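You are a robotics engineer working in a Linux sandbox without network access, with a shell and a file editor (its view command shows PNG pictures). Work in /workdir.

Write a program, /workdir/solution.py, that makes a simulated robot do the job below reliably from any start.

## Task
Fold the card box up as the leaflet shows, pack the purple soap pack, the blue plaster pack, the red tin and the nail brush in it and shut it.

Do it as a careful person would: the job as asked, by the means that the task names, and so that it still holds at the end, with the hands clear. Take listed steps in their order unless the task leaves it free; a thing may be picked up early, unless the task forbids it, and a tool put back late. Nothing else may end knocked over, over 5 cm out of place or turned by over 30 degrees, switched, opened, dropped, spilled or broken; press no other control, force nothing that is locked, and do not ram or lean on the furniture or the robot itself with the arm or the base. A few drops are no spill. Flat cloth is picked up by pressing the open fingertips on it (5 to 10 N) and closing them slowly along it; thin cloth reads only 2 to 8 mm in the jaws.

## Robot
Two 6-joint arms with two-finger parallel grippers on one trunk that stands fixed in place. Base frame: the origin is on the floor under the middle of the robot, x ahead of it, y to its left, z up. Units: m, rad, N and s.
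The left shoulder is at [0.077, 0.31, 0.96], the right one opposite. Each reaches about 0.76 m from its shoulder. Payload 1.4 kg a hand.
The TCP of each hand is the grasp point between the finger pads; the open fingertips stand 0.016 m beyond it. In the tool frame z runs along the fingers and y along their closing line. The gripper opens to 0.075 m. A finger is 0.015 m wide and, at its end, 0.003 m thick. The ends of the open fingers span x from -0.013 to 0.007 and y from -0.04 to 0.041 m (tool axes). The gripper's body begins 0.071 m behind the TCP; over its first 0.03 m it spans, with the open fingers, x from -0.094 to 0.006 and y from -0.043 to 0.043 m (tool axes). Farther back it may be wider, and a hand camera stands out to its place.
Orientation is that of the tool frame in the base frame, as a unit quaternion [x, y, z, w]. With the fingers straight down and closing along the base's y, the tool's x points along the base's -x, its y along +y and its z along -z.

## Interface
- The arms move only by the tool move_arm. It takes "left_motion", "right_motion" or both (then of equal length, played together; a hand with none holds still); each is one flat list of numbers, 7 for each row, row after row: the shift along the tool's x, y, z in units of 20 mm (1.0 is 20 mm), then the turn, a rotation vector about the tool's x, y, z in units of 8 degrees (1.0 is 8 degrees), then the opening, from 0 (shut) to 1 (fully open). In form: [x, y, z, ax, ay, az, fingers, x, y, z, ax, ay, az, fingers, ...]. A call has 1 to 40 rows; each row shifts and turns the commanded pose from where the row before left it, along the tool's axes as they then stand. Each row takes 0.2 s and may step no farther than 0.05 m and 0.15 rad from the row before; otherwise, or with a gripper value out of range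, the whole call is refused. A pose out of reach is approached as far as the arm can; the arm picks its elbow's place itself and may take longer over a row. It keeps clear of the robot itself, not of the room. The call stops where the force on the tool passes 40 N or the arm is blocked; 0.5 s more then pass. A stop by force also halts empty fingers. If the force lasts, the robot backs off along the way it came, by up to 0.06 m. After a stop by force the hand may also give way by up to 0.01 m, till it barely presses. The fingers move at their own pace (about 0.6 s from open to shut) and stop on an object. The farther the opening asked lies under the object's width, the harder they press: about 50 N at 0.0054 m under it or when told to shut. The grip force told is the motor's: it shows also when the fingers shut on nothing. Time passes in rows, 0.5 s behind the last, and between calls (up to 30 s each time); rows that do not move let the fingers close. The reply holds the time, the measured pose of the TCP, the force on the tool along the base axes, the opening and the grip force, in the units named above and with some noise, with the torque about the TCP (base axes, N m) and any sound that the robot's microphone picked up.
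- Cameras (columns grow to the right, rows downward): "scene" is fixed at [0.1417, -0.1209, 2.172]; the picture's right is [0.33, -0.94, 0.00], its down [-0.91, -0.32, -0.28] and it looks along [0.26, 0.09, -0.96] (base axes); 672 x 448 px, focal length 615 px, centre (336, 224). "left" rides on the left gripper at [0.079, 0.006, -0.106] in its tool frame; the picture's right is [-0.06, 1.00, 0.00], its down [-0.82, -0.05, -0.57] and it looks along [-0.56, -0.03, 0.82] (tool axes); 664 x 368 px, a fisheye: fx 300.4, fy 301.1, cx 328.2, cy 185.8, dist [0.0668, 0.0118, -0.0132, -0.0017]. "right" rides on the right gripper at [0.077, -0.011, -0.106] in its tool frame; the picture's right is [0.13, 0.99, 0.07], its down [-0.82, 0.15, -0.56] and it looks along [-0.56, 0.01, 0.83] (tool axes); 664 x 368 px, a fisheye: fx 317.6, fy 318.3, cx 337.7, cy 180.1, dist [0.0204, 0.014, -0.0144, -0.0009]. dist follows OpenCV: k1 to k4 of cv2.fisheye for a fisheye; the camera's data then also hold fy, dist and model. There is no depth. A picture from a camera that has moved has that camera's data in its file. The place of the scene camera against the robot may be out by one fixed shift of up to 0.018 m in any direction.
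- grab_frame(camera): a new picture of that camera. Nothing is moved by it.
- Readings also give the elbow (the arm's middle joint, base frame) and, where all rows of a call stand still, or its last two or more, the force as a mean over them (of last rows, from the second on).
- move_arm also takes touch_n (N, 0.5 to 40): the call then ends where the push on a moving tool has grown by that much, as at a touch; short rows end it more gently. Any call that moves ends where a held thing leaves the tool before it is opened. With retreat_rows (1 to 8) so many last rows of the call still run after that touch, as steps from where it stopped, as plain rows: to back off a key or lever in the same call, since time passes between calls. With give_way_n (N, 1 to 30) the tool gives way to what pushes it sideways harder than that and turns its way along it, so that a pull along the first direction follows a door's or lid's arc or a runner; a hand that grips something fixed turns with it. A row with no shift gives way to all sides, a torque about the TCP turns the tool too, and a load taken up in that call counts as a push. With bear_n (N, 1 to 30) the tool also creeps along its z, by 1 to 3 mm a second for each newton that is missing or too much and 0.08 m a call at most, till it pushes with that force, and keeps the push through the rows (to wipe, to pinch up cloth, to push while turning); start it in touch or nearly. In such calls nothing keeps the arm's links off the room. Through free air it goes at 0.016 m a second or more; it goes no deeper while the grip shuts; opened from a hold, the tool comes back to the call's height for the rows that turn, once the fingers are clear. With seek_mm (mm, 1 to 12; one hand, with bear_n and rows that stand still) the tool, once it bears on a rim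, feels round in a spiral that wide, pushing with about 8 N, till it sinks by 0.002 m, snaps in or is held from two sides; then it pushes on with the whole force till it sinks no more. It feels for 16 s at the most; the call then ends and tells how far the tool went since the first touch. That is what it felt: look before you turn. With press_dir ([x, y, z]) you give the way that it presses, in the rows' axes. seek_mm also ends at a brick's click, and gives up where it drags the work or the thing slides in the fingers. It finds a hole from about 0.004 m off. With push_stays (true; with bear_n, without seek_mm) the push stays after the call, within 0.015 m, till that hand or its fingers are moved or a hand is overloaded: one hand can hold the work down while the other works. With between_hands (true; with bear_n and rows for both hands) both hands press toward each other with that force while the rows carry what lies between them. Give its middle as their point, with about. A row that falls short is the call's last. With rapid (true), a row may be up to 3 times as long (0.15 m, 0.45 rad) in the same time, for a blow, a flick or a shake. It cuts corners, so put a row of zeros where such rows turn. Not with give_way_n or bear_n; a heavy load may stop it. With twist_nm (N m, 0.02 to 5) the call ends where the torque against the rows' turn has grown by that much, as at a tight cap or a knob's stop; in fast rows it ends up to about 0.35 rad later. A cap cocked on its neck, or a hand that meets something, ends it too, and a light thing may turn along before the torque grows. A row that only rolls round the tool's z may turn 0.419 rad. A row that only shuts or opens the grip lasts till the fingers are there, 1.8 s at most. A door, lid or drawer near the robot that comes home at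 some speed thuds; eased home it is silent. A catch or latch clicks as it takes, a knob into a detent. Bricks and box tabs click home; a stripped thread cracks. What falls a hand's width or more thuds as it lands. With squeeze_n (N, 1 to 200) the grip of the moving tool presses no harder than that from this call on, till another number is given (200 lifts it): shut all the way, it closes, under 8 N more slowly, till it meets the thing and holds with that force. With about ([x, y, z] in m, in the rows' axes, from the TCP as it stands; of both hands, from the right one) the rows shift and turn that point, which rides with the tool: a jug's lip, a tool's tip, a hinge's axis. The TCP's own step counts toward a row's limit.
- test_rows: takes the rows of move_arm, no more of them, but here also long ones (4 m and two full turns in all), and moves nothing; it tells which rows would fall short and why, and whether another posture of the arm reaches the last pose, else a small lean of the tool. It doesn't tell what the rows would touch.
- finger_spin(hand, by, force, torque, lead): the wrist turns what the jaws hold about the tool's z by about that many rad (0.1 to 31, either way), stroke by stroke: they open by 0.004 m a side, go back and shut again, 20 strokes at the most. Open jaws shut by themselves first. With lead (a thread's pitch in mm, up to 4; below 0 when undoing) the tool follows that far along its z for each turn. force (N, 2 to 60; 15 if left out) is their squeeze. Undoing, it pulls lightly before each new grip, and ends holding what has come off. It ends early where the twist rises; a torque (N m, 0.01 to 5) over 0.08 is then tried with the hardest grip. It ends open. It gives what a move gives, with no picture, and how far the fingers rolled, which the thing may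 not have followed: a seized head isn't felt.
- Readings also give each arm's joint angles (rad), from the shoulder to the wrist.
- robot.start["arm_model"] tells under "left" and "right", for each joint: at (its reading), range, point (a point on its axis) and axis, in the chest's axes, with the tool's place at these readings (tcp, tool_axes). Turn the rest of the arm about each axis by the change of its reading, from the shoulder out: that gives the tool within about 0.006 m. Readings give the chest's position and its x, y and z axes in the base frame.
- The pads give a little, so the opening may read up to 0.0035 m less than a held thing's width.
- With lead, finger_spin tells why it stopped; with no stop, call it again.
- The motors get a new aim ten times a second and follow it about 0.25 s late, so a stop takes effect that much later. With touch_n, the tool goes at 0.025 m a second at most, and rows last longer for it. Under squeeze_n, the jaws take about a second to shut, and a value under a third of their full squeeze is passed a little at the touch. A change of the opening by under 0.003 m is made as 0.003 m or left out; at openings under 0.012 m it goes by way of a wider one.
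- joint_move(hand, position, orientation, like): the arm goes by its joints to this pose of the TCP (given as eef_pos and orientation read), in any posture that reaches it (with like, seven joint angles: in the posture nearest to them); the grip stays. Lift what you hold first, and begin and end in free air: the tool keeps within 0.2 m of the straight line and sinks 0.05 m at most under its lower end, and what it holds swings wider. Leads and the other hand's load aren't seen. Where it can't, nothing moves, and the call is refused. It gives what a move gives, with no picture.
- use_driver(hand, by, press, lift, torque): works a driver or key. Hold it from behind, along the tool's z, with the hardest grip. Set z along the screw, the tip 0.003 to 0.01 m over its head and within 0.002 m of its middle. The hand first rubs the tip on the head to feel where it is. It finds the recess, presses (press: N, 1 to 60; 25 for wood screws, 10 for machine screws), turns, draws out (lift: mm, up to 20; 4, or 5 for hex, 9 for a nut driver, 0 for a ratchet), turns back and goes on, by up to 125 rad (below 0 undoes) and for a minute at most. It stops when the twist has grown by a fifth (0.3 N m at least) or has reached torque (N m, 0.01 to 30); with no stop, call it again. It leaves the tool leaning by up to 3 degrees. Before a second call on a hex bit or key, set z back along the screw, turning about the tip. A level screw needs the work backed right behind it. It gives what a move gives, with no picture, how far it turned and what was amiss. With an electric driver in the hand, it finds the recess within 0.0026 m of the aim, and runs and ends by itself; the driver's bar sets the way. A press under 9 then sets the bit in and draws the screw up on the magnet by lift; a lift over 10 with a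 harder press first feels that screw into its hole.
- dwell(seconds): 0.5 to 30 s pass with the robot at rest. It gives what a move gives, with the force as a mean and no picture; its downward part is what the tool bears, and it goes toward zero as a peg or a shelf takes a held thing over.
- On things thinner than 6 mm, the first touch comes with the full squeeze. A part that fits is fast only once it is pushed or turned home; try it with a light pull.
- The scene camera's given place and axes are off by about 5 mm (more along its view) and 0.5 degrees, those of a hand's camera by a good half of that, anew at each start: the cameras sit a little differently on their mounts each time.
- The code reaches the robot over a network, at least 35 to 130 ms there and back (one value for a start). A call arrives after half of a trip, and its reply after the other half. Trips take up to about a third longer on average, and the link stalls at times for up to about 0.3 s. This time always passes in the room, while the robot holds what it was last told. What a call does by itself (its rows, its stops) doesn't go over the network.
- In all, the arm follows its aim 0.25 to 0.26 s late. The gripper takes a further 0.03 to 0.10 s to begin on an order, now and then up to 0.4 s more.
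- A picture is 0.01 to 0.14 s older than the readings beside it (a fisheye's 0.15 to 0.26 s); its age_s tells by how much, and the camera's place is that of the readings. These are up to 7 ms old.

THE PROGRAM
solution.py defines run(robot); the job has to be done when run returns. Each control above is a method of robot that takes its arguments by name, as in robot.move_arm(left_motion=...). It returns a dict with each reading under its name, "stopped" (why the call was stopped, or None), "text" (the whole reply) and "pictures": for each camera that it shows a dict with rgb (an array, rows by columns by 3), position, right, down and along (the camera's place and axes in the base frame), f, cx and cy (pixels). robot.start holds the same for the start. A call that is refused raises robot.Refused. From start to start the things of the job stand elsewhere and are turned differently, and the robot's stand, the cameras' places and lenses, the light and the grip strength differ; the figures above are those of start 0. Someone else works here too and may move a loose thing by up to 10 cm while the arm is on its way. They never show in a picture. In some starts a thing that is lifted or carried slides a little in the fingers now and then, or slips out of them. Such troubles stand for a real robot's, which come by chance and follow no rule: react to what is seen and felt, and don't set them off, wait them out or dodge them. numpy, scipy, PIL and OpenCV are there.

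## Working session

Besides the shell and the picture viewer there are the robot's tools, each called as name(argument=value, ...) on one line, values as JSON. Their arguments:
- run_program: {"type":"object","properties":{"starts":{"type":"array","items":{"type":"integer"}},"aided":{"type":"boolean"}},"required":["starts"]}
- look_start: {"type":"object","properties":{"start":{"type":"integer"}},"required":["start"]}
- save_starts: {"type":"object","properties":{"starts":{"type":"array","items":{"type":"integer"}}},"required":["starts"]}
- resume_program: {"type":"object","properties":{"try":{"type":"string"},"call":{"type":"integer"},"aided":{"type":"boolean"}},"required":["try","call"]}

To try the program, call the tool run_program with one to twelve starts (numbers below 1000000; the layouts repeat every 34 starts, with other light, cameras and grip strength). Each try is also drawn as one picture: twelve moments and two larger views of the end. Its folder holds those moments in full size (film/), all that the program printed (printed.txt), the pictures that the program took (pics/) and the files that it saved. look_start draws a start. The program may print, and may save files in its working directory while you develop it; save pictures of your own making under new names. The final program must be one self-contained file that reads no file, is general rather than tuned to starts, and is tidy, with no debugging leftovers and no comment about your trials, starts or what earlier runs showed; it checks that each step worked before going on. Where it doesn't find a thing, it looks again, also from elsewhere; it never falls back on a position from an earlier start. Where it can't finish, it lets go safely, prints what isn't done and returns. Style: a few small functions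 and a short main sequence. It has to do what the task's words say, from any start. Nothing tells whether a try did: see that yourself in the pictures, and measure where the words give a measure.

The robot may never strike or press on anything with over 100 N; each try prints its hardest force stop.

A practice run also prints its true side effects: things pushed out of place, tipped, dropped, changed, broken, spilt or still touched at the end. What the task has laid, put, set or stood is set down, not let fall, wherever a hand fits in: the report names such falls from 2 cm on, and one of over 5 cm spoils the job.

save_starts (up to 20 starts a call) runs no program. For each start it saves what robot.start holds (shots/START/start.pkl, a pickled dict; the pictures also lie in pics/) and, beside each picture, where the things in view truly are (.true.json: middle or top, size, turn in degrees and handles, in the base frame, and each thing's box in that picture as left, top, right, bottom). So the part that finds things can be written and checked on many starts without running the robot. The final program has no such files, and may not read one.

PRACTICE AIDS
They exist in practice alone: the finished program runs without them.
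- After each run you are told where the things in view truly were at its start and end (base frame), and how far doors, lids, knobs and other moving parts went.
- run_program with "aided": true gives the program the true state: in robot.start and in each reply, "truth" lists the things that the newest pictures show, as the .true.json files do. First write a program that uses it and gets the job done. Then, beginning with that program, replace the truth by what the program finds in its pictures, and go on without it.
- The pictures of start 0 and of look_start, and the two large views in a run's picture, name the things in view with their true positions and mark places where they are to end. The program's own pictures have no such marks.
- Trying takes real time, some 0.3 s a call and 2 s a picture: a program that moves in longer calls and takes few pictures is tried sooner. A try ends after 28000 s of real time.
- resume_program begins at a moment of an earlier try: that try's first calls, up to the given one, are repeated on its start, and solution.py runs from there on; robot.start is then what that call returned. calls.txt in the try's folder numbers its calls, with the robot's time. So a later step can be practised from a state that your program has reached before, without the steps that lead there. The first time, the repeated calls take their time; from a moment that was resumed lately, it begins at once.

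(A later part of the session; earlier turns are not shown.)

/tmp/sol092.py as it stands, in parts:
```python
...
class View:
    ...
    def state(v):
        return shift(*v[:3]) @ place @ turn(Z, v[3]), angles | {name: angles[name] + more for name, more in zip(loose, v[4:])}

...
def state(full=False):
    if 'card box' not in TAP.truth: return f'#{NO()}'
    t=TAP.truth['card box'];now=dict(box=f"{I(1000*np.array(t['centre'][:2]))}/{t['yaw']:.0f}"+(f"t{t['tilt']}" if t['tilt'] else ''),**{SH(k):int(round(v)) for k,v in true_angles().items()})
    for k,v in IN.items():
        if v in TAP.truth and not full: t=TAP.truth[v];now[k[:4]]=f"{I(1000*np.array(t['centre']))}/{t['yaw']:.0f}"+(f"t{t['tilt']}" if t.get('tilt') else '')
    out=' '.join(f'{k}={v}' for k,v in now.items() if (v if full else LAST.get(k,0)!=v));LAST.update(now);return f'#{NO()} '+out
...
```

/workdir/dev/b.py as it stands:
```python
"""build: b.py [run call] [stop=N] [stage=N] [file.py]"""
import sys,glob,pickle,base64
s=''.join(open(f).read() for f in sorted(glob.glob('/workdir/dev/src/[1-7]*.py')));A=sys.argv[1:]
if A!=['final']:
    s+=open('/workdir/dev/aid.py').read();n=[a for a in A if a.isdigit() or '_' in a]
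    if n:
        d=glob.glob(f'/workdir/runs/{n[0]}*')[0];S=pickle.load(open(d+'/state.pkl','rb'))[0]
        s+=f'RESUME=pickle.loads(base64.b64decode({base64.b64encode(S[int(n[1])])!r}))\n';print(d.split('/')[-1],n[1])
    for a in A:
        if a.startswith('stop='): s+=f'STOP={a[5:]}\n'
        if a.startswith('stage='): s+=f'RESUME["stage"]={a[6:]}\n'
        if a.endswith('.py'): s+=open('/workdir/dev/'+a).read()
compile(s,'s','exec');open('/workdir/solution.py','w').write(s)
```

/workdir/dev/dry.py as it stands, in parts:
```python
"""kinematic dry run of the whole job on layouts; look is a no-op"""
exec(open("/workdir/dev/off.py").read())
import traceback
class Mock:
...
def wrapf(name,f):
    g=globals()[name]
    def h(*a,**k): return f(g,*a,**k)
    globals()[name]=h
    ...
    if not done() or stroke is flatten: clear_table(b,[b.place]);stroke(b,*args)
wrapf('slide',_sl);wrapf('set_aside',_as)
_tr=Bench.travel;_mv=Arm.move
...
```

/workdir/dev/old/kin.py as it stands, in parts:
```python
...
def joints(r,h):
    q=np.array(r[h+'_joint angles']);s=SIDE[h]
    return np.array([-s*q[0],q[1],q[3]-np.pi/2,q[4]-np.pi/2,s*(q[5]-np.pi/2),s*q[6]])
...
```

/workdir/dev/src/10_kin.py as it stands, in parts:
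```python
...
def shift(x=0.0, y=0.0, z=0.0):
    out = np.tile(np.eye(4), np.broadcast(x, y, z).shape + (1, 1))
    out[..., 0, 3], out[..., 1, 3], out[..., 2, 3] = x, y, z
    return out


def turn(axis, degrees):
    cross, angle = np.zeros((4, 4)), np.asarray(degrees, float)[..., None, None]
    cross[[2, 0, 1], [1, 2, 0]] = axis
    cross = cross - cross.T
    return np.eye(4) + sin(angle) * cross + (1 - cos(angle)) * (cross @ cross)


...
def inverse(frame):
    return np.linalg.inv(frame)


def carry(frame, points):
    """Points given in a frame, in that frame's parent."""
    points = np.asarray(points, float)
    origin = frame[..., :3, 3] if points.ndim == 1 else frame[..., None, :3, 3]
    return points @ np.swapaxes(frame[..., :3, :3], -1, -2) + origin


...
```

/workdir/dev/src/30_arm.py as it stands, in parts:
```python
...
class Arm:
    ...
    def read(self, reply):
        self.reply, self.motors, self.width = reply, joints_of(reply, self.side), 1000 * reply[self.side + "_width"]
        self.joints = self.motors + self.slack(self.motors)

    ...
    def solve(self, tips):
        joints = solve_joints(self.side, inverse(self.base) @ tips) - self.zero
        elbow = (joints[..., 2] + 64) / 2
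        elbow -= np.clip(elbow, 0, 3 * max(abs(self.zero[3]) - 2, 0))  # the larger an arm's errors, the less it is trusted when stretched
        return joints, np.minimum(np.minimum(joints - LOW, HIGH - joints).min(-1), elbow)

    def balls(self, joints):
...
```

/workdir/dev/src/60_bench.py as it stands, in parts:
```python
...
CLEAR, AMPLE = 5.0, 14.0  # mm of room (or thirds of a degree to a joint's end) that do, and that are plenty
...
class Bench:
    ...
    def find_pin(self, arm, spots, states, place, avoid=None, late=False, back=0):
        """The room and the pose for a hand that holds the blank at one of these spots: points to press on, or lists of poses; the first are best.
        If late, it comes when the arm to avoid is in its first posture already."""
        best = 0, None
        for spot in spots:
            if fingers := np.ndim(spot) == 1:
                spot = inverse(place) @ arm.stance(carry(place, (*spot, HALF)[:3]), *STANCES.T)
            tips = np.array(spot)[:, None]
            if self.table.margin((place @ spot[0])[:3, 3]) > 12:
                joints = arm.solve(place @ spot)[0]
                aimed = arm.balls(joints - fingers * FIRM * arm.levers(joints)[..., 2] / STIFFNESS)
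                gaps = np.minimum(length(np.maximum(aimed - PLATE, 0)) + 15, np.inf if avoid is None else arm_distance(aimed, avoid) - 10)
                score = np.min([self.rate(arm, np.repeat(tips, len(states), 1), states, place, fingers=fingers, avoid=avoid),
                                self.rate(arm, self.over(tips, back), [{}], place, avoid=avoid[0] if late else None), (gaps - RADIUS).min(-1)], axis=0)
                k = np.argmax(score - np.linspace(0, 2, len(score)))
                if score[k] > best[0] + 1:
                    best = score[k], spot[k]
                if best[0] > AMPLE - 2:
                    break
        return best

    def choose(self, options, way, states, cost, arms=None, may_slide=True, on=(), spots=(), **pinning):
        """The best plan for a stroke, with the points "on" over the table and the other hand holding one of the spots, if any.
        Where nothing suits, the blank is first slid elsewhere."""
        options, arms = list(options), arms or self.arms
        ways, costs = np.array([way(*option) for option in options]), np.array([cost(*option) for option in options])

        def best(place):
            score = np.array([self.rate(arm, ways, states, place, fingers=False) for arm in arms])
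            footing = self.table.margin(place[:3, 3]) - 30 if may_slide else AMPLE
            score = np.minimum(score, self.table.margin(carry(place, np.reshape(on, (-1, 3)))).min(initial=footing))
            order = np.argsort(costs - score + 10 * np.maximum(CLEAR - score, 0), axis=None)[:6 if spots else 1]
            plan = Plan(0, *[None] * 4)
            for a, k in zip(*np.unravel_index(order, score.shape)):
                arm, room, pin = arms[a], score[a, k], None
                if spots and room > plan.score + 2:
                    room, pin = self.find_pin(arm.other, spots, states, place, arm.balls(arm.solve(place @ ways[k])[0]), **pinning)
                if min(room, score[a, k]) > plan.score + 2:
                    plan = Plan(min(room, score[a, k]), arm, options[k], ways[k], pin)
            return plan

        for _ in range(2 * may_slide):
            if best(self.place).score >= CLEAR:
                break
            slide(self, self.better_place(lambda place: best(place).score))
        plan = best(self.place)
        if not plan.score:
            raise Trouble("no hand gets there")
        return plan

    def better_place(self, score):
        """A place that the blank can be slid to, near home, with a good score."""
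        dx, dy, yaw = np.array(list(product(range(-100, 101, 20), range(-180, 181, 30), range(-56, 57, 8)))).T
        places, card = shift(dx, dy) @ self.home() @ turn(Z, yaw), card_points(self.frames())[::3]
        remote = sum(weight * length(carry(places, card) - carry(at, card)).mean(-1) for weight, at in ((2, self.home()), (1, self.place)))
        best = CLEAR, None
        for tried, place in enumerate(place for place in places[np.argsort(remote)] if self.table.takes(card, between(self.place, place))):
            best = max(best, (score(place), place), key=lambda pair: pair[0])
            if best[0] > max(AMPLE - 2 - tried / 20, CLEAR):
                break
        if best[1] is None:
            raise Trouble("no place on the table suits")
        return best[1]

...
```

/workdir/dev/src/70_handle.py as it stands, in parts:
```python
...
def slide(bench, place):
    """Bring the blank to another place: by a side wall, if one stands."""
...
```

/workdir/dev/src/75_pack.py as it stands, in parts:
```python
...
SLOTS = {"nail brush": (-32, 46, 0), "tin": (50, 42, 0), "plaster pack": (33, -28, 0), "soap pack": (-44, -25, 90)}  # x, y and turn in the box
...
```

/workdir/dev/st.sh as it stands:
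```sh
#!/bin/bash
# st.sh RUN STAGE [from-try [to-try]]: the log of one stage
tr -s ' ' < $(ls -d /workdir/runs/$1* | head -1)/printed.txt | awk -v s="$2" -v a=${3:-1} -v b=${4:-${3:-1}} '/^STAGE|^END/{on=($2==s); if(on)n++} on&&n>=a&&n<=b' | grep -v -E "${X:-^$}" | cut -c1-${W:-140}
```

```bash
cd /workdir/dev; cat > /tmp/ed.py <<'E'
import sys,re,glob
sys.path.insert(0,'/workdir/dev'); from rep import rep
rep('30','''        elbow = (joints[..., 2] + 64) / 2
        elbow -= np.clip(elbow, 0, 3 * max(abs(self.zero[3]) - 2, 0))  # the larger an arm's errors, the less it is trusted when stretched
''','''        elbow = (joints[..., 2] + 64) / 2
        distrust = 3 * max(abs(self.zero[3]) - 2, 0)  # an arm with large errors is stretched far only as a last resort
        elbow = np.maximum(elbow - distrust, np.minimum(elbow, 1 + elbow / 15))
''')
rep('60','''        for _ in range(2 * may_slide):
            if best(self.place).score >= CLEAR:
                break
            slide(self, self.better_place(lambda place: best(place).score))
''','''        for least in (CLEAR, 1):
            if may_slide and best(self.place).score < least:
                slide(self, self.better_place(lambda place: best(place).score))
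''','''        best = CLEAR, None
''','''        best = 0, None
''')
s=open('/workdir/dev/dry.py').read()
s=s.replace("wrapf('slide',_sl)","def _se(g,b,h): g(b,h);h.clicks=2\nwrapf('seat_tabs',_se);wrapf('slide',_sl)");open('/workdir/dev/dry.py','w').write(s)
E
./py /tmp/ed.py; X='insist|release|lift|meet_edge|withdraw|set_down|shove|rake' W=150 ./st.sh 095_start112 2 1 4 | awk '/chose crack/{on=1} on{print}'; ./py b.py 095_start160 599 stop=14
```

```text
 chose crack r -40 1 55 sc13 50s
 look #197 moved 1,-1/-0 z747.2 err 0,0/-0.0 1s
 crack #204 |r 124,-44,0 e0,-4,0 F1,1,-25 w49.9
 grip #205 |r 124,-43,0 e1,-3,0 F1,0,-25 w48.6
 crack #206 s+=4 |r 124,-43,2 e0,-3,0 F2,1,-28 w48.4
 crack #207 s+=14 |r 123,-44,6 e0,-4,-1 F2,1,-26 w48.4
 crack #208 s+=22 |r 120,-45,9 e-2,-5,-2 F1,1,-22 w47.8
 crack #209 s+=31 |r 119,-44,13 e-1,-4,-2 F1,1,-19 w47.1
 crack #210 s+=40 |r 116,-45,15 e-1,-5,-2 F-2,0,-14 w47.1
 crack #211 box=384,-82/-8 s+=48 |r 112,-45,18 e-2,-5,-3 F-3,-1,-12 w46.5
 crack #212 s+=57 |r 110,-45,22 e-1,-5,0 F-3,0,-14 w46.5
 >> #214 stopped in row 6 (right hand): the held thing left the tool; the commanded pose is now the measured one
 crack #215 box=384,-83/-8 s+=18 |r 96,-50,-1 e-23,-10,-15 F3,1,-23 w0.0
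 crack #215 |r 96,-50,-1 e-23,-10,-15 F3,1,-23 w0.0
 look #226 moved -1,-3/-1 z747.8 s+~25 err -1,-3/-0.1 1s
STAGE 2 raise_side s+ t458 #226 box=383,-82/-8 s+=24
 chose crack r -40 1 55 sc14 0s
 look #232 moved 1,3/-0 z747.7 err 0,0/-0.1 1s
 crack #237 box=377,-80/-9 s+=26 |r 115,-42,1 e-5,-2,0 F1,0,-17 w46.3
 grip #238 s+=27 |r 117,-42,1 e-3,-2,0 F0,0,-16 w42.6
 crack #239 s+=32 |r 117,-42,4 e-3,-2,1 F2,1,-28 w42.4
 crack #240 s+=41 |r 115,-42,7 e-4,-2,-1 F2,1,-25 w42.4
 crack #241 s+=50 |r 112,-43,9 e-6,-3,-1 F2,1,-23 w42.4
 crack #242 s+=59 |r 111,-44,12 e-5,-4,-2 F1,1,-20 w42.1
 crack #243 s+=68 |r 109,-43,16 e-5,-3,0 F2,1,-18 w40.0
 crack #244 s+=78 |r 105,-44,15 e-6,-4,-4 F1,0,-17 w40.0
 crack #245 box=378,-80/-9 s+=88 |r 104,-44,21 e-4,-4,0 F4,1,-19 w40.0
 >> #247 stopped in row 11 (right hand): the force on the tool passed its limit at 40 N (the readings are from after the stop); the commanded pose is 
 crack #247 box=380,-81/-9 s+=80 |r 105,-42,4 e0,0,0 F0,0,0 w25.7
fold ('side', 1): stopped in row 11 (right hand): the force on the tool passed its limit at 40 N (the readings are from after the stop); the commanded
 >> #248 stopped in row 2 (right hand): the held thing left the tool; the commanded pose is now the measured one
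 look #259 moved -3,4/-2 z747.6 s+~53 err -2,1/0.3 1s
STAGE 2 raise_side s+ t535 #259 box=377,-78/-10 s+=55
 chose __init__ r s+ 0 10 -1 sc14 0s
 look #264 moved -3,0/-0 z747.8 err -4,1/0.1 1s
 take #265 |r 119,-3,21 e1,-3,-1 F0,0,0 w48.9
 grip #266 box=388,-76/-11 s+=84 |r 113,-1,30 e-6,-1,8 F1,0,-3 w2.1
 lead #267 box=370,-74/-10 s+=139 e++=-3 e+-=-3 |r 70,-3,20 e-3,-3,0 F2,1,-3 w2.1
 lead #269 box=377,-73/-10 s+=87 e++=-1 e+-=-1 |r 101,1,30 e3,1,-1 F0,0,0 w2.1
 look #276 moved -1,2/-0 z748.1 s+~83 err -1,-2/-0.1 1s
095_start160 599
```

resume_program(try="095_start160", call=599, aided=true)

```text
start 160: the program ran to its end; ended at 1416 s after 67 calls; force stops 0; side effects: none; picture: runs/096_start160/film.png
truly, at the start (base frame, m): card box middle [0.476, -0.07, 0.739], turned -14.0 degrees; purple soap pack middle [0.378, -0.401, 0.749], turned -57.0 degrees; card box inside top [0.477, -0.068, 0.741], turned -14.0 degrees; blue plaster pack middle [0.72, 0.234, 0.747], turned 165.0 degrees; red tin middle [0.374, -0.516, 0.747], turned -87.0 degrees; nail brush middle [0.675, 0.044, 0.749], turned 73.0 degrees; card box inner wall middle [0.435, -0.229, 0.739], turned to -0.0 degrees (shut 90.0, open 0.0); card box left side middle [0.358, -0.04, 0.739], turned to 0.0 degrees (shut 90.0, open 0.0); card box wall top middle [0.442, -0.202, 0.739], turned to -0.0 degrees (shut 90.0, open 0.0); card box left back ear middle [0.384, 0.064, 0.739], turned to 0.0 degrees (shut 90.0, open 0.0); card box left front ear middle [0.331, -0.144, 0.739], turned to -0.0 degrees (shut 90.0, open 0.0); card box front wall middle [0.45, -0.174, 0.739], turned to -0.0 degrees (shut 90.0, open 0.0); card box left lid wing middle [0.421, 0.164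, 0.739], turned to 0.0 degrees (shut 90.0, open 0.0); card box right front ear middle [0.568, -0.204, 0.739], turned to -0.0 degrees (shut 90.0, open 0.0); card box back wall middle [0.503, 0.034, 0.739], turned to -0.0 degrees (shut 90.0, open 0.0); card box lid middle [0.528, 0.133, 0.739], turned to 0.0 degrees (shut 90.0, open 0.0)
truly, at the end (base frame, m): card box middle [0.433, -0.018, 0.739], turned 6.0 degrees; purple soap pack middle [0.378, -0.401, 0.749], turned -57.0 degrees; card box inside top [0.433, -0.017, 0.741], turned 6.0 degrees; blue plaster pack middle [0.51, 0.468, 0.747], turned -180.0 degrees; red tin middle [0.374, -0.516, 0.747], turned -87.0 degrees; nail brush middle [0.537, -0.452, 0.749], turned 7.0 degrees; card box lid flap middle [0.402, 0.287, 0.739], turned to 0.0 degrees (shut 90.0, open 0.0); card box left lid wing middle [0.307, 0.182, 0.753], turned to 44.9 degrees (shut 90.0, open 0.0); card box lid middle [0.412, 0.19, 0.739], turned to -0.0 degrees (shut 90.0, open 0.0)
truly, parts that move: card box inner wall turns from 90 (shut) to 0 (open) degrees: -0 at the start, -2.6 to 108.9 on the way, 98.6 at the end; card box left side turns from 90 (shut) to 0 (open) degrees: 0 at the start, 0 to 144.8 on the way, 88.7 at the end; card box wall top turns from 90 (shut) to 0 (open) degrees: -0 at the start, -0 to 96.5 on the way, 80.5 at the end; card box left back ear turns from 90 (shut) to 0 (open) degrees: 0 at the start, -24 to 149.8 on the way, 89.3 at the end; card box left front ear turns from 90 (shut) to 0 (open) degrees: -0 at the start, -24.1 to 152.1 on the way, 89.6 at the end; card box front wall turns from 90 (shut) to 0 (open) degrees: -0 at the start, -0 to 89.9 on the way, 89.5 at the end; card box left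 lid wing turns from 90 (shut) to 0 (open) degrees: 0 at the start, 0 to 45.1 on the way, 44.9 at the end; card box right front ear turns from 90 (shut) to 0 (open) degrees: -0 at the start, -5.4 to 142.2 on the way, 89.6 at the end
```

```bash
cd /workdir/dev; ls ../runs | tail -3; X='xxx' W=150 ./st.sh 096_start160 14 1 2 | tail -32
```

```text
095_start131
095_start160
096_start160
 insist #625 |r -2,-71,32 e-2,2,5 F2,-1,-8 w30.1
 >> #626 stopped in row 3 (right hand): the held thing left the tool; the commanded pose is now the measured one
 roll_front #627 fr=88 ri=88 in=59 s+=89 e+-=90 s-=89 e--=90 |l 4,34,5 e3,1,5 F1,-4,-16 w1.8
 roll_front #628 |r -3,-70,29 e-3,4,5 F1,0,-4 w22.0
 roll_front #628 |r -3,-70,29 e-3,4,5 F1,0,-4 w22.0
 insist #629 |r -3,-71,28 e-3,3,4 F2,0,-5 w22.0
 roll_front #630 ri=86 |r -4,-68,30 e-1,4,1 F0,2,-1 w23.1
 lock_front #631 fr=89 ri=96 in=62 s+=90 s-=90 e--=91 |r -1,-68,13 e-1,5,7 F1,2,-7 w23.1
 insist #632 e--=90 |r 0,-68,12 e0,5,6 F1,2,-8 w23.4
 insist #633 |r 0,-67,13 e0,6,7 F1,2,-10 w23.4
 insist #634 |r 0,-67,12 e0,5,6 F1,2,-11 w23.4
 lock_front #635 ri=82 in=85 s+=89 s-=89 |r 0,-71,11 e0,8,7 F2,0,-8 w17.8
 lock_front #637 box=434,-16/5 in=83 |r -2,-70,1 e-2,4,-5 F-1,1,1 w22.0
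 lock_front #638 fr=90 ri=71 in=109 s+=88 s-=88 |r -2,-77,1 e-2,2,-3 F-1,-1,0 w8.8
 lift #640 ri=72 in=108 |l 0,33,69 e-3,1,-5 F0,1,1 w2.1
 travel #641 box=434,-17/5 |l 74,-45,115 e0,-2,11 F2,-1,2 w2.1
 look #646 moved 0,-2/0 z738.0 err -2,-2/0.1 ri=82(72) in=97(108) 1s
 press #647 box=434,-18/5 |l 71,-86,61 e-3,3,-5 F0,-1,0 w2.1
 press #648 |l 72,-88,54 e-2,1,1 F0,0,-4 w1.8
 seat_tabs #649 box=434,-19/5 ri=73 |l 72,-88,55 e-2,0,1 F0,0,-9 w1.4
 grip #650 box=433,-20/6 ri=78 in=101 s+=89 s-=89 |r -3,-79,3 e-2,-2,-3 F-1,0,-1 w12.9
 seat_tabs #651 box=433,-20/6t1 ba=-1 |l 71,-90,54 e-3,-1,1 F0,0,-13 w1.0
 grip #652 ri=79 in=100 |r -3,-79,3 e-3,-2,-3 F-1,0,-1 w12.6
 seat_tabs #653 |l 71,-90,55 e-3,-1,1 F0,0,-13 w1.0
 grip #654 box=433,-21/6t1 ri=80 in=101 |r -3,-79,3 e-3,-2,-3 F0,0,-1 w8.8
 seat_tabs #655 |l 71,-90,56 e-3,-1,2 F0,0,-17 w0.3
 >> #656 heard: click, click
 grip #656 in=99 |r -3,-79,3 e-3,-2,-3 F-1,0,-1 w12.6
 seat_tabs #657 box=433,-21/6 ba=0 |l 75,-44,100 e1,0,-2 F0,0,0 w2.1
 release #659 |r -3,-80,2 e-3,-3,-3 F0,0,-1 w12.6
 release #660 box=433,-18/6 |r -26,-79,73 e0,-2,-3 F-1,0,2 w74.5
 look #666 moved 2,-1/0 z738.3 in~97 s+~90 s-~90 e+-~90 e--~90 err 0,-3/-0.0 1s
```

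```bash
cd /workdir/dev; ./py b.py 095_start112 544; (./d.sh > /dev/null 2>&1 &) ; cat d.sh ds.sh
```

```text
095_start112 544
#!/bin/bash
cd /workdir/dev; export OMP_NUM_THREADS=1; seq 0 33 | xargs -P2 -n1 timeout 400 python3 dry.py > /tmp/dry.txt
#!/bin/bash
sort -n /tmp/dry.txt | sed -E 's/ ?!room roll_ inner -?[0-9]+ -[01] -?[0-9]+//g; s/\[(fold_|twist|flatt|raise|pack|tip_o [fb])[^]]*\] ?/./g' | cut -c1-${W:-200}
```

resume_program(try="095_start112", call=544, aided=true)

```text
start 112: the program ran to its end; ended at 1996 s after 304 calls; force stops 1, the hardest at 40 N; side effects: none; picture: runs/097_start112/film.png
truly, at the start (base frame, m): card box middle [0.409, -0.084, 0.747], turned -14.0 degrees; purple soap pack middle [0.583, -0.408, 0.758], turned -152.0 degrees; card box inside top [0.409, -0.082, 0.749], turned -14.0 degrees; blue plaster pack middle [0.674, 0.03, 0.755], turned -112.0 degrees; red tin middle [0.41, -0.442, 0.755], turned 3.0 degrees; nail brush middle [0.627, 0.281, 0.758], turned -150.0 degrees; card box wall top middle [0.377, -0.216, 0.747], turned to -0.0 degrees (shut 90.0, open 0.0); card box front wall middle [0.384, -0.188, 0.747], turned to -0.0 degrees (shut 90.0, open 0.0); card box inner wall middle [0.37, -0.243, 0.747], turned to -0.0 degrees (shut 90.0, open 0.0); card box left front ear middle [0.265, -0.159, 0.747], turned to -0.0 degrees (shut 90.0, open 0.0); card box left side middle [0.29, -0.055, 0.747], turned to 0.0 degrees (shut 90.0, open 0.0); card box right front ear middle [0.502, -0.217, 0.747], turned to -0.0 degrees (shut 90.0, open 0.0); card box right side middle [0.528, -0.112, 0.747], turned to 0.0 degrees (shut 90.0, open 0.0); card box back wall middle [0.434,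 0.021, 0.747], turned to -0.0 degrees (shut 90.0, open 0.0); card box left back ear middle [0.316, 0.049, 0.747], turned to 0.0 degrees (shut 90.0, open 0.0); card box left lid wing middle [0.351, 0.149, 0.747], turned to 0.0 degrees (shut 90.0, open 0.0)
truly, at the end (base frame, m): card box middle [0.437, -0.049, 0.747], turned 0.0 degrees; card box wall top middle [0.437, -0.128, 0.799], turned to 80.8 degrees (shut 90.0, open 0.0); card box lid flap middle [0.437, -0.119, 0.794], turned to 91.2 degrees (shut 90.0, open 0.0); card box front wall middle [0.437, -0.131, 0.773], turned to 89.5 degrees (shut 90.0, open 0.0)
truly, parts that move: card box wall top turns from 90 (shut) to 0 (open) degrees: -0 at the start, -0 to 99.2 on the way, 80.8 at the end; card box front wall turns from 90 (shut) to 0 (open) degrees: -0 at the start, -0 to 90 on the way, 89.5 at the end; card box inner wall turns from 90 (shut) to 0 (open) degrees: -0 at the start, -0 to 109.6 on the way, 98.3 at the end; card box left front ear turns from 90 (shut) to 0 (open) degrees: -0 at the start, -37.4 to 141.3 on the way, 89.6 at the end; card box left side turns from 90 (shut) to 0 (open) degrees: 0 at the start, 0 to 150.4 on the way, 89.4 at the end; card box right front ear turns from 90 (shut) to 0 (open) degrees: -0 at the start, -6.7 to 140 on the way, 89.6 at the end; card box right side turns from 90 (shut) to 0 (open) degrees: 0 at the start, 0 to 139.3 on the way, 88.8 at the end; card box back wall turns from 90 (shut) to 0 (open) degrees: -0 at the start, -1.5 to 90.5 on the way, 87.1 at the end
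```

```bash
cd /workdir/dev; ./py sum.py; X='insist' W=150 ./st.sh 097_start112 14 1 2; X='insist' W=150 ./st.sh 097_start112 25 1 2 | tail -22;  tail -3 ../runs/097*/printed.txt | cut -c1-200
```

```text
== 097_start112
 14#546 15#573 16#591s 17#628sT(0,1,3) 18#665T(1,1,3) 19#688 20#718 21#747 22#760 23#773 24#786 25#800
END t1996 #848 box=437,-49/0 fr=90 ri=81 in=98 ba=87 li=86 fl=91 s+=89 w+=103 e++=91 e+-=90 s-=89 w-=103 e-+=89 e--=90
STAGE 14 lock_front in t1289 #546 box=414,-59/-7 fr=90 ri=70 in=109 s+=88 e++=92 e+-=90 s-=90 w-=36 e-+=91 e--=90
 chose straddle_front r 0 -1 sc5 pin -59,-88,54 0s
 travel #547 soap=583,-408,758/-152 plas=493,-506,755/-178 tin=410,-442,755/3 nail=535,455,758/179 |r -1,-73,89 e-1,-2,-1 F0,0,2 w43.9
 look #551 moved 1,0/0 z747.3 err -1,0/0.1 ri=87(70) in=100(109) 1s
 straddle_front #552 |r -2,-72,6 e-2,-1,-1 F0,0,1 w43.9
 lock_front #553 |r 0,-70,3 e0,3,-3 F0,1,0 w23.9
 lock_front #554 box=414,-55/-7 ri=71 in=110 |r 0,-73,2 e0,5,-2 F1,-1,0 w8.6
 travel #556 box=414,-56/-7 in=109 |l -55,-40,97 e-1,2,-3 F0,0,0 w2.1
 look #560 moved 0,3/0 z748.3 err 0,0/0.2 ri=82(71) in=97(109) 1s
 press #561 |l -47,-85,63 e0,3,-4 F2,-4,-2 w2.1
 press #562 box=414,-57/-7t1 ba=-1 |l -45,-87,56 e3,1,2 F1,-2,-6 w1.8
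 seat_tabs #563 |l -44,-88,57 e4,1,3 F0,-2,-10 w1.3
 >> #564 heard: click, click
 grip #564 ri=81 in=98 s+=89 |r 0,-79,1 e0,3,-2 F0,0,-1 w13.5
 seat_tabs #565 box=414,-57/-7 ba=0 |l -53,-43,101 e0,-1,1 F-1,2,1 w2.1
 release #567 |r 0,-79,1 e0,3,-2 F0,0,-1 w13.5
 release #568 |r -2,-81,76 e-2,1,-2 F0,0,0 w74.9
 look #573 moved -1,-3/-0 z747.9 in~97 s+~90 s-~90 e+-~90 e--~90 err -2,-2/0.3 1s
 look #811 moved 1,0/-0 z747.5 err -1,1/-0.1 e++=88(83) e-+=89(84) 1s
 swing_lid #812 box=434,-47/1 soap=387,-80,761/-89 plas=469,-75,758/-180 nail=405,-1,761/-179 |r -1,-87,22 e-1,-1,-3 F0,0,0 w0.0
 swing_lid #813 ba=64 li=2 e++=88 e-+=88 tin=477,-11,758/155 |l -3,144,65 e-3,3,-4 F0,-2,-1 w73.3
 swing_lid #814 ba=90 li=22 w+=103 e++=90 w-=103 e-+=90 plas=469,-74,758/-180 nail=406,0,761/-179 |l -2,72,74 e-2,1,5 F1,-5,-3 w73.3 |r 0,-86,21 e0,0,
 swing_lid #815 box=436,-48/0 li=40 e++=91 e-+=91 soap=388,-81,761/-90 plas=471,-76,758/179 tin=479,-13,758/154 nail=408,-1,761/-180 |l 2,63,70 e2,0,6
 swing_lid #816 li=53 tin=480,-13,758/154 |l 3,56,65 e3,-1,6 F1,-6,-4 w73.3 |r 0,-88,20 e0,-2,-5 F0,3,1 w0.0
 swing_lid #817 li=54 |l 4,56,64 e4,-1,5 F0,-1,-4 w73.6 |r 0,-87,20 e0,-1,-5 F0,0,2 w0.0
 swing_lid #818 |r 0,-123,146 e0,3,-4 F0,-2,2 w0.0
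 chose tuck_flap r 15 -1 sc14 0s
 travel #819 li=55 |r 0,-38,150 e0,2,-4 F0,0,-1 w60.3
 look #823 moved 4,-1/-1 z745.9 err 1,0/-0.2 e-+=86(91) 1s
 tuck_flap #824 li=63 |r -2,-53,107 e-2,3,-2 F1,0,-2 w60.3 |l -3,60,63 e2,2,2 F0,-1,-1 w73.3
 tuck_flap #825 ba=89 li=69 fl=109 soap=388,-80,761/-90 |r -1,-31,89 e-1,2,1 F1,4,-3 w60.6 |l -5,58,63 e0,0,2 F0,-4,0 w73.6
 tuck_flap #826 li=76 fl=112 |r -2,-32,73 e-2,5,-3 F0,3,1 w60.6 |l -5,58,63 e0,0,2 F0,-4,0 w73.6
 tuck_flap #827 li=83 |r -2,-33,58 e-2,5,-5 F0,2,1 w60.6 |l -5,58,63 e0,0,2 F0,-4,0 w73.6
 tuck_flap #828 fl=99 |r 0,-37,60 e0,5,-2 F0,1,-3 w67.3 |l -5,58,63 e0,0,2 F0,-1,1 w73.6
 tuck_flap #829 box=437,-49/0 ba=87 li=85 fl=92 e-+=89 soap=389,-81,761/-90 |r 1,-35,65 e1,13,-4 F0,0,-1 w74.1 |l -5,58,63 e0,0,2 F0,-1,1 w73.3
 tuck_flap #830 li=86 fl=91 |r 3,-29,73 e3,17,-3 F0,0,0 w74.1 |l -5,58,63 e0,0,2 F0,-1,1 w73.3
 tuck_flap #831 li=87 |r 2,-31,69 e2,18,9 F1,0,-8 w73.8 |l -5,58,63 e0,0,2 F0,-1,1 w73.3
 tuck_flap #841 li=86 |r -1,-43,107 e-1,5,-4 F0,-1,1 w74.1 |l -5,58,62 e0,0,1 F0,1,1 w73.3
 release #842 |l -27,95,101 e0,0,-2 F-1,1,2 w73.3
 look #848 moved -4,-2/0 z748.7 li~88 err -3,-1/0.1 e++=83(91) e-+=83(89) 3s
 look #848  moved -4,-2/0 z748.7 li~88 err -3,-1/0.1 e++=83(91) e-+=83(89) 3s
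END t1996 #848 box=437,-49/0 fr=90 ri=81 in=98 ba=87 li=86 fl=91 s+=89 w+=103 e++=91 e+-=90 s-=89 w-=103 e-+=89 e--=90
                                                                                                                                                                                                        
```

```bash
cd /workdir/dev; cat src/75_pack.py; X='insist' W=170 ./st.sh 097_start112 21 1 2; X='insist' W=170 ./st.sh 097_start112 22 1 2;  grep -n "KINDS =" -A6 src/45_items.py
```

```text
# ---------------------------------------------------------------- packing

SLOTS = {"nail brush": (-32, 46, 0), "tin": (50, 42, 0), "plaster pack": (33, -28, 0), "soap pack": (-44, -25, 90)}  # x, y and turn in the box
GENTLE = 8  # N of squeeze
HANDY = 490  # how far from a shoulder a thing can be taken from straight above
REMOTE = 620  # and how far with the hand leaning back a little
APART = 45  # mm that a thing has to lie off the blank


def remoteness(points):
    """How far these points are from the nearer shoulder."""
    return np.min([length((points - shoulder(side))[..., :2]) for side in SIDE], axis=0)


def plan_carry(bench, item, goals, place, askew):
    """A plan, for the blank at this place, to bring an item to the first of these goals that can be reached; or None.
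    The jaws may come askew by some angles, since they turn the item as they shut."""
    others = [other for other in bench.items if other is not item]
    tops = np.concatenate([card_points(bench.frames())] + [carry(inverse(place), other.top()) for other in others])
    turns = [(yaw, 0) for yaw in range(0, 360, 20)] if item.name == "tin" else list(product((0, 180), askew))
    yaw, off, lean, sway = np.array([(*how, lean, sway) for how, lean, sway in product(turns, (-45, *range(-50, 51, 10), 45), (-8, 0, 8))]).T
    holds = shift(z=7 + 30 * abs(sin(sway))) @ turn(X, sway) @ shift(z=6) @ turn(-Y, lean) @ shift(z=-6) @ DOWN
    picks = inverse(place) @ item.place @ turn(Z, yaw + off) @ holds
    fingers = carry(place @ picks, np.outer((0.5, -0.5), item.wide * Y))
    cramped = np.maximum(12 - np.min([other.distance(fingers) for other in others], axis=(0, 2)), 0)
    score = np.array([bench.rate(arm, picks[:, None], [{}], place) for arm in bench.arms])
    order = np.argsort(abs(lean) / 10 + abs(sway) / 3 + abs(off) / 3 + 2 * cramped - score, axis=None)
    for a, k in zip(*np.unravel_index(order[score.flat[order] > 2], score.shape)):
        arm, drops = bench.arms[a], goals @ holds[k]
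        for drop in drops[bench.rate(arm, drops[:, None], [{}], place) > CLEAR][:8]:
            line = between(picks[k], drop, 9)
            near = length(tops[:, None, :2] - line[:, :2, 3]) < 50 + length((line[1] - line[0])[:2, 3])
            flight = shift(z=(tops[:, 2:] * near).max(0) + 18) @ line
            way = np.array([shift(z=TALL + 5) @ picks[k], picks[k], *flight, drop, shift(z=65) @ drop, picks[k] @ shift(z=-95)])
            if bench.rate(arm, way[None], [{}], place)[0] > 2:
                return Plan(AMPLE, arm, inverse(holds[k]), way, None)
    return None


def set_down(bench, item, goals, askew=(0,)):
    """Pick an item up, after a close look at it, and set it down at one of these goals in the blank's frame."""
    for looked in (False, True):
        plan = plan_carry(bench, item, goals, bench.place, askew)
        if not plan:
            raise Trouble(f"no hand can carry the {item.name}")
        arm = plan.arm
        bench.park(arm.other)
        bench.travel(arm, bench.place @ plan.way[-1], item.wide)
        if not looked:
            bench.look(arm)
            if not item.measure(bench.views[:1], stacked(bench.place, bench.angles)):
                item.place = None
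                raise Trouble(f"the {item.name} isn't where it was")
    hover, pick, *flight, drop, away, _ = bench.place @ plan.way
    arm.move(step(hover, item.wide), pace=15)
    arm.move(step(pick, item.wide), pace=10)
    arm.grip(0, GENTLE)
    item.place = None
    for path, pace, slack in (([step(tip, 0) for tip in flight], 20, 12), ([step(drop, 0, -Z)], 8, item.size[1] - 8)):
        if abs(arm.width - item.size[1]) > slack:
            raise Trouble(f"the {item.name} is not in the hand")
        arm.move(*path, pace=pace)
    item.place = drop @ plan.option
    arm.grip(arm.width + 9)
    arm.move(step(away, arm.jaw), pace=14)


def free_places(bench, item, places):
    """Where this item could lie, well away from the blank in these places; the easiest come first."""
    spots = carry(bench.table.edge, ground((250, 0, 0), (250, 560), 20)).reshape(-1, 3)
    gaps = np.min([card_distance(spots, bench.frames(place=place)) for place in (*places, bench.home())], axis=0)
    far = remoteness(spots)
    room = [gaps - APART + 10, bench.table.margin(spots), bench.table.distance(spots) - 40, spots[:, 0] - PLATE[0] - 40, REMOTE + 25 - far]
    free = np.min(room + [other.distance(spots) - 20 for other in bench.items if other is not item], axis=0) > 55
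    order = np.argsort(length(spots - item.place[:3, 3]) / 5 - np.minimum(gaps, 180) + far * (far > HANDY))
    return (shift(*spots[order[free[order]]][::2].T)[:, None] @ turn(Z, range(0, 360, 30))).reshape(-1, 4, 4)


def rake(bench, item):
    """Lay the shut fingers over the far edge of an item that lies too far off to be gripped, and draw it nearer."""
    middle = item.place[:3, 3]
    arm = min(bench.arms, key=lambda arm: length(middle - shoulder(arm.side)))
    out = unit((middle - shoulder(arm.side)) * (1, 1, 0))
    edge = next(k for k in range(99) if item.distance(middle + k * out) > 1)
    draw = next((k for k in range(30, 100) if bench.table.margin(middle - k * out) < 80), 100)

    def tips(beyond, lean, roll):
        first, last = (arm.stance(middle + (edge + beyond - k * draw) * out + 12 * Z, lean - 10 * k, 0, roll) for k in (0, 1))
        return [shift(z=25) @ first, first, last, shift(*10 * out + 50 * Z) @ last, shift(z=40) @ first @ shift(z=-50)]

    plan = bench.choose(product((20, 5, -10), range(30, 66, 5), (-110, -90, 90, 110)), lambda *option: inverse(bench.place) @ tips(*option), [{}],
                        lambda beyond, lean, roll: lean / 5 - beyond, [arm], False)
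    bench.begin(plan, 0)
    hover, first, last, away, _ = tips(*plan.option)
    loose = [other for other in bench.items if not other.packed and length(other.place[:3, 3] - middle) < 200]
    item.place = None
    arm.move(step(hover, 0), step(first, 0, -Z), step(last, 0, -Z - out), step(away, 0), pace=8)
    bench.end(plan)
    find_items(bench, loose)


def set_aside(bench, item, places):
    """Put an item where it is easy to take, well away from the blank in these places."""
    goals, askew = free_places(bench, item, places), range(-36, 37, 12)
    for _ in range(3):
        if remoteness(item.place[:3, 3]) < HANDY or plan_carry(bench, item, inverse(bench.place) @ goals, bench.place, askew):
            break
        rake(bench, item)
    set_down(bench, item, inverse(bench.place) @ goals, askew)


def clear_table(bench, places):
    """Set aside what lies too near to the blank in these places, or so far off that the box would bar the way to it; if there is room."""
    for item in bench.items:
        gap = min(card_distance(item.top(), bench.frames(place=place)).min() for place in places)
        if not item.packed and (gap < APART or remoteness(item.place[:3, 3]) > REMOTE) and len(free_places(bench, item, places)):
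            set_aside(bench, item, places)


def slots(item):
    x, y, yaw = SLOTS[item.name]
    return shift(x, y, HALF) @ turn(Z, yaw + np.arange(0, 360, 30 if item.name == "tin" else 180))


def pack(bench, item):
    """Put an item into the box. What lies far off is fetched nearer first, and the box is slid to where all of it can be put in."""
    loose = [other for other in bench.items if not other.packed]

    def suits(place):
        return AMPLE * all(plan_carry(bench, other, slots(other), place, (0,)) for other in loose)

    stand_level(bench)
    for other in loose:
        if remoteness(other.place[:3, 3]) > HANDY and not plan_carry(bench, other, slots(other), bench.place, (0,)):
            set_aside(bench, other, [bench.place])
    if not suits(bench.place):
        slide(bench, bench.better_place(suits))
    set_down(bench, item, slots(item))
    item.packed = True
STAGE 21 pack soap t1746 #747 box=429,-56/1 fr=90 ri=81 in=98 ba=31 fl=60 s+=89 w+=104 e++=91 e+-=90 s-=91 w-=104 e-+=90 e--=90
 look #752 moved 4,-2/0 z746.8 err 1,1/0.2 1s
 set_down #754 |r 146,-352,29 e-2,0,-4 F0,0,0 w74.6
 set_down #755 |r 146,-352,4 e-2,0,-2 F0,0,-1 w74.6
 grip #756 soap=584,-410,758/-153 |r 148,-353,3 e0,-1,-4 F0,0,0 w49.1
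 set_down #757 soap=386,-86,831/-89t1 |r -46,-23,74 e-2,0,-5 F0,0,2 w49.1
 set_down #758 soap=383,-88,761/-89t2 |r -50,-25,6 e-6,-2,-3 F1,0,-1 w49.1
 grip #759 box=431,-56/1 s-=89 soap=384,-88,761/-89 |r -51,-25,5 e-7,-2,-4 F1,0,-1 w58.0
 set_down #760 |r -45,-20,70 e-1,3,-3 F0,-1,1 w58.2
STAGE 22 pack plas t1776 #760 box=431,-56/1 fr=90 ri=81 in=98 ba=31 fl=60 s+=89 w+=104 e++=91 e+-=90 s-=89 w-=104 e-+=90 e--=90
 look #765 moved 1,2/0 z746.4 err 0,2/0.3 1s
 set_down #767 |r 50,-450,29 e-1,2,-4 F0,0,0 w74.9
 set_down #768 |r 51,-451,3 e-1,2,-3 F0,0,0 w74.9
 grip #769 plas=494,-504,755/-179 |r 51,-451,1 e0,2,-5 F0,0,1 w44.2
 set_down #770 plas=466,-81,831/-179 |r 33,-27,76 e-1,1,-3 F0,0,0 w44.2
 set_down #771 plas=466,-82,759/-180 |r 34,-29,4 e0,-1,-4 F0,0,-1 w44.2
 grip #772 box=431,-55/1 soap=384,-87,761/-89 plas=466,-81,758/-180 |r 33,-30,4 e-1,-2,-4 F0,0,-1 w53.0
 set_down #773 |r 35,-29,70 e1,-1,-4 F0,0,-1 w53.0
6:KINDS = {  # usual length and width, and a test of how much greener, warmer and brighter than the table a spot is
7-    "soap pack": ((73, 47), lambda green, warm, bright: (green < -0.72) & (warm > -0.55) & (warm < 0.1 - 0.35 * green) & (bright < 0)),
8-    "plaster pack": ((74, 47), lambda green, warm, bright: (warm < -0.6) & (green > 0.8 * warm)),
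9-    "tin": ((51, 51), lambda green, warm, bright: (green < -0.75) & (warm > 0.1 - 0.45 * green)),
10-    "nail brush": ((82, 32), lambda green, warm, bright: (warm - green > 0.3) & (warm > 0.02) & (green > -0.7) & (bright + warm > -0.1)),
11-}
12-COMPASS = np.array([cos(np.arange(360)), sin(np.arange(360))])
```

View /workdir/runs/097_start112/film.png

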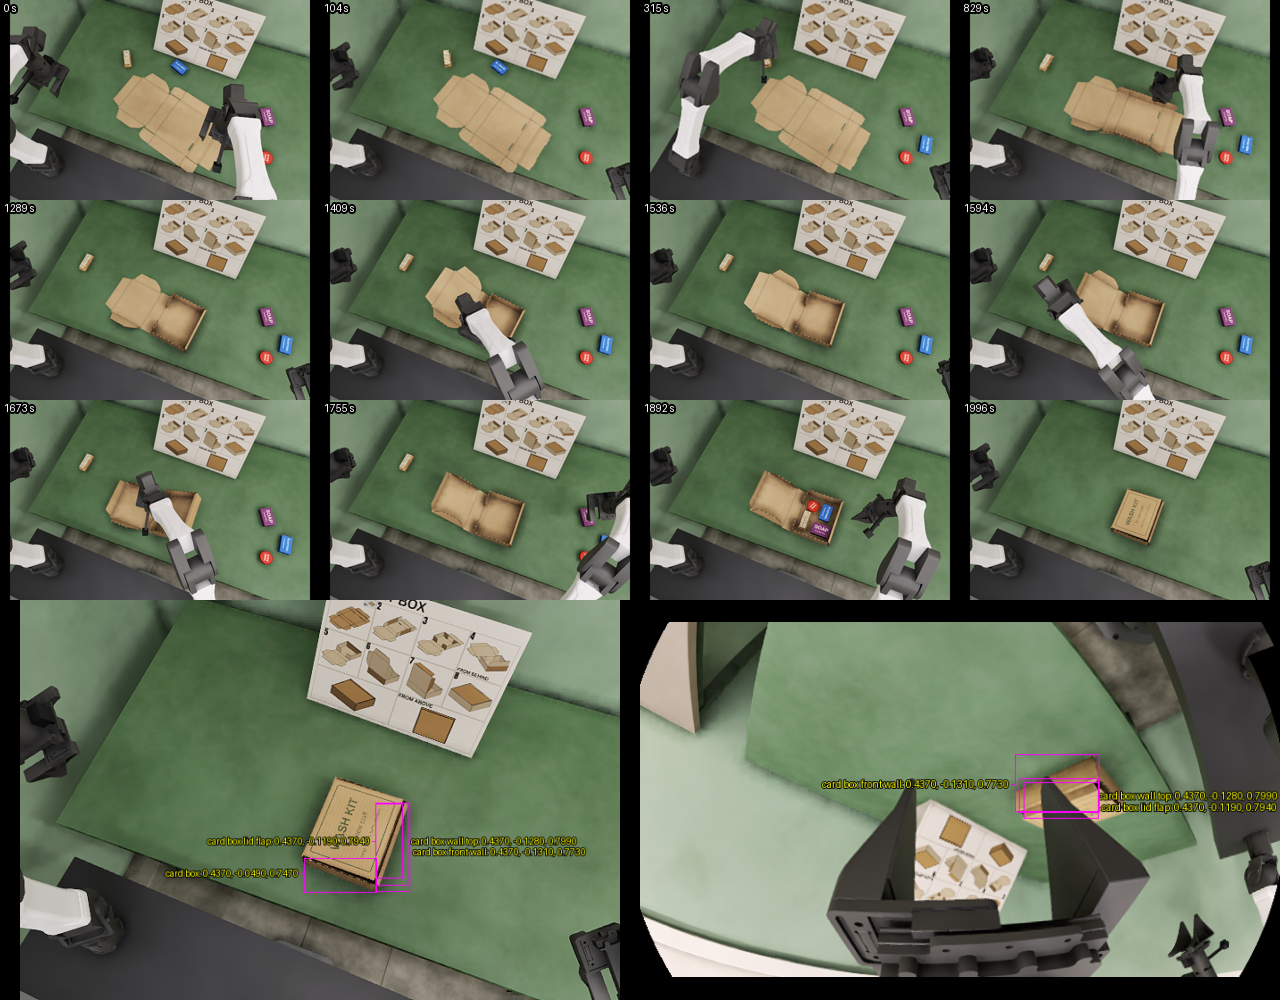

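```bash
cd /workdir/dev; cat src/45_items.py | sed -n 1,200p | tail -85; cat > /tmp/p.py <<'E'
exec(open('/workdir/dev/off.py').read())
N={'soap pack':'purple soap pack','plaster pack':'blue plaster pack','tin':'red tin','nail brush':'nail brush'}
for d in sorted(glob.glob('/workdir/runs/09*')):
    if not os.path.exists(d+'/state.pkl'): continue
    SN=pickle.load(open(d+'/state.pkl','rb'))[0];ks=[k for k,v in SN.items() if pickle.loads(v)['stage']==25]
    if not ks: continue
    L=pickle.load(open(d+'/log.pkl','rb'));k=ks[0]-(min(SN)-2 if 'RESUMED' in open(d+'/printed.txt').read(200) else 0);T={}
    for l in L[:k+9]:
        for t in l['r'].get('truth',[]): T[t['name']]=t
    P=shift(*1000*np.array(T['card box']['centre']))@turn(Z,T['card box']['yaw']);o=d[-12:]
    for n,m in N.items():
        c=carry(inverse(P),1000*np.array(T[m]['centre']));o+=f" | {c[0]-SLOTS[n][0]:3.0f} {c[1]-SLOTS[n][1]:3.0f} {(T[m]['yaw']-T['card box']['yaw']-SLOTS[n][2]+90)%180-90:3.0f} {T[m]['size'][0]*1e3:.0f}x{T[m]['size'][1]*1e3:.0f}x{T[m]['size'][2]*1e3:.0f}"
    print(o)
E
./py /tmp/p.py
```

```text
}
COMPASS = np.array([cos(np.arange(360)), sin(np.arange(360))])


def ground(middle, across, pitch):
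    """A level mesh of points."""
    x, y = np.meshgrid(*(np.arange(-half, half + 1, pitch) for half in across), indexing="ij")
    return np.dstack([x, y, 0 * x]) + middle


def table_colour(view, height):
    spots = view.at(view.pixels(ground((500, 0, height), (250, 450), 10))).reshape(-1, 4)
    spots = spots[spots[:, BRIGHT] > 4]
    return np.median(spots[spots[:, RED] <= 0.6 * np.percentile(spots[:, RED], 3)], axis=0) if len(spots) else np.nan


def tints(view, points):
    """How much greener, warmer and brighter than the table these points look."""
    return np.moveaxis(view.at(view.pixels(points)) - table_colour(view, points[0, 0, 2]), -1, 0)[:3]


class Item:
    """A thing to pack: its place (the middle of its foot, x along it) and its size."""

    def __init__(self, name):
        self.name, self.place, self.packed = name, None, False
        self.size, self.test = np.array(KINDS[name][0]), KINDS[name][1]

    def seek(self, views, points, free):
        """Find it among the free ones of these points, which are at half its height: as a spot of its colour amid the table's."""
        own, table = np.zeros((2, *free.shape))
        for view in views:
            green, warm, bright = tints(view, points)
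            own += cv2.morphologyEx(np.uint8(self.test(green, warm, bright)), cv2.MORPH_CLOSE, np.ones((5, 5)))
            table += np.hypot(green, warm) < 0.16
        share = (own - table) * free / (own + table + 1)
        score = gaussian_filter(share, 3.5) - 0.5 * gaussian_filter(share, 10)
        score *= gaussian_filter(1.0 * (table > own), 12) > 0.3
        self.place = shift(*points.reshape(-1, 3)[np.argmax(score)] - TALL / 2 * Z)
        return score.max() > 0.15

    def measure(self, views, frames):
        """Take its outline from the nearest view that shows it whole. The card's frames tell what isn't the brush."""
        points = ground(self.place[:3, 3], (120, 120), 1)
        for view in sorted(views, key=lambda view: length(view.pose[:3, 3] - self.place[:3, 3]) / view.lens["f"]):
            eye, mask = view.pose[:3, 3], self.test(*tints(view, points))
            mask[mask] = np.isinf(first_hit(eye, points[mask], frames, 2)).all(0)
            mask = cv2.morphologyEx(cv2.morphologyEx(np.uint8(mask), cv2.MORPH_CLOSE, np.ones((5, 5))), cv2.MORPH_OPEN, np.ones((4, 4)))
            labels = cv2.connectedComponents(mask)[1]
            counts = np.bincount(labels[95:145, 95:145].ravel())[1:]
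            if not counts.any():
                continue
            support = ((points[labels == 1 + np.argmax(counts)] - eye)[:, :2] @ COMPASS).max(0)
            low = 12 if self.name == "tin" else 0  # only its lid is red
            support = 2 + np.minimum(*(support * (1 - z / (eye[2] - self.place[2, 3])) for z in (low, TALL - 1)))
            width = support + np.roll(support, 180)
            yaw = np.argmin(width + 1.2 * np.roll(width, -90))
            size = np.array([width[yaw], width[yaw - 90]])
            if (abs(size - KINDS[self.name][0]) < (12, 9)).all():
                self.place, self.size = shift(*eye[:2] + COMPASS @ support / 180, self.place[2, 3]) @ turn(Z, yaw), size
                return True
        return False

    def seek_in_box(self, view, place):
        """Whether it lies in the box at this place; there, the brush shows by its bright bristles."""
        points = carry(place, ground(TALL / 2 * Z, (90, 74), 2))
        green, warm, bright = tints(view, points)
        pale = (bright > np.median(bright) + 0.4) & (warm < np.median(warm) - 0.15) & (warm > 0.1)
        own = pale if self.name == "nail brush" else self.test(green, warm, bright)
        core = cv2.erode(cv2.dilate(np.uint8(own), np.ones((5, 5))), np.ones((15, 15)), borderValue=0) > 0
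        if core.any():
            self.place, self.packed = shift(*points[core].mean(0) - TALL / 2 * Z), True
        return self.packed

    @property
    def wide(self):
        """How far the jaws open to go over it."""
        return min(self.size[1] + 34, JAW)

    def top(self):
        return carry(self.place, [(*self.size * share, TALL) for share in product((-0.5, 0, 0.5), repeat=2)])

    def distance(self, points):
        local, corner = carry(inverse(self.place), points), np.r_[self.size, 2 * TALL] / 2
        return length(local - np.clip(local, -corner, corner))
090_start103 |  -5  -2   0 75x48x21 |   1  -1   0 74x46x19 |  -6  -0 -45 52x52x19 |   3  -5  -1 81x32x22
090_start104 |  -3   0   0 67x43x22 |  -3  -4   0 79x49x20 | -10  -6 -37 54x54x19 |   1  -1   1 86x34x22
090_start110 |   5  11   0 72x46x23 |   1  -3   1 79x49x20 |  -9  -0 -32 50x50x20 |   1  10  -1 78x30x24
091_start109 |  -7   0   1 74x47x22 |  -1  -0   0 71x44x21 |  -6   2  -1 49x49x20 |   1  -3   0 79x31x23
091_start114 |  -4  -2  -1 77x49x21 |  -3   3   0 72x45x21 |  -8  -7  47 54x54x19 |   1  -4   1 81x32x22
091_start117 |   5  -2   1 73x46x22 |  -4   1   0 70x44x21 |  -6  -6  57 48x48x19 |  -0  -1   0 87x34x24
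091_start126 |  -4   2  -1 73x46x23 |  -1   6   0 74x46x20 |  -5 -11  20 50x50x19 |  -1   0   0 79x31x22
092_start113 |  -7   6   0 75x48x23 |  -6  10   0 77x48x21 |  -7   4  85 49x49x19 |  -4   1   0 80x31x24
092_start115 |  -6  -0   0 72x46x21 |  -5   6   0 78x48x21 | -12   3 -75 53x53x21 |  -2  -1   2 79x31x23
092_start128 |  -4  -1  -1 68x43x21 |  -2   5   0 70x44x20 |  -5  -6  34 48x48x19 |   2   3   0 86x33x23
095_start102 |   5  -3   0 71x45x23 |   9   1   1 77x48x19 |  -5 -12 -34 52x52x21 |   4  -5   0 76x30x24
095_start116 |  -5   1  -1 76x49x24 |  -3  -2   0 78x48x20 |  -8   5  61 50x50x19 |   0  -6   0 76x30x24
095_start131 |   0  -4   1 72x46x23 |  -5  -2   0 72x45x20 |  -7  -7  79 54x54x21 |  -4   2   0 85x33x21
097_start112 |  -4  -7   0 77x49x24 |   2  -1  -1 72x45x19 |  -6  -7 -26 54x54x18 |   5   0   0 88x34x24
```

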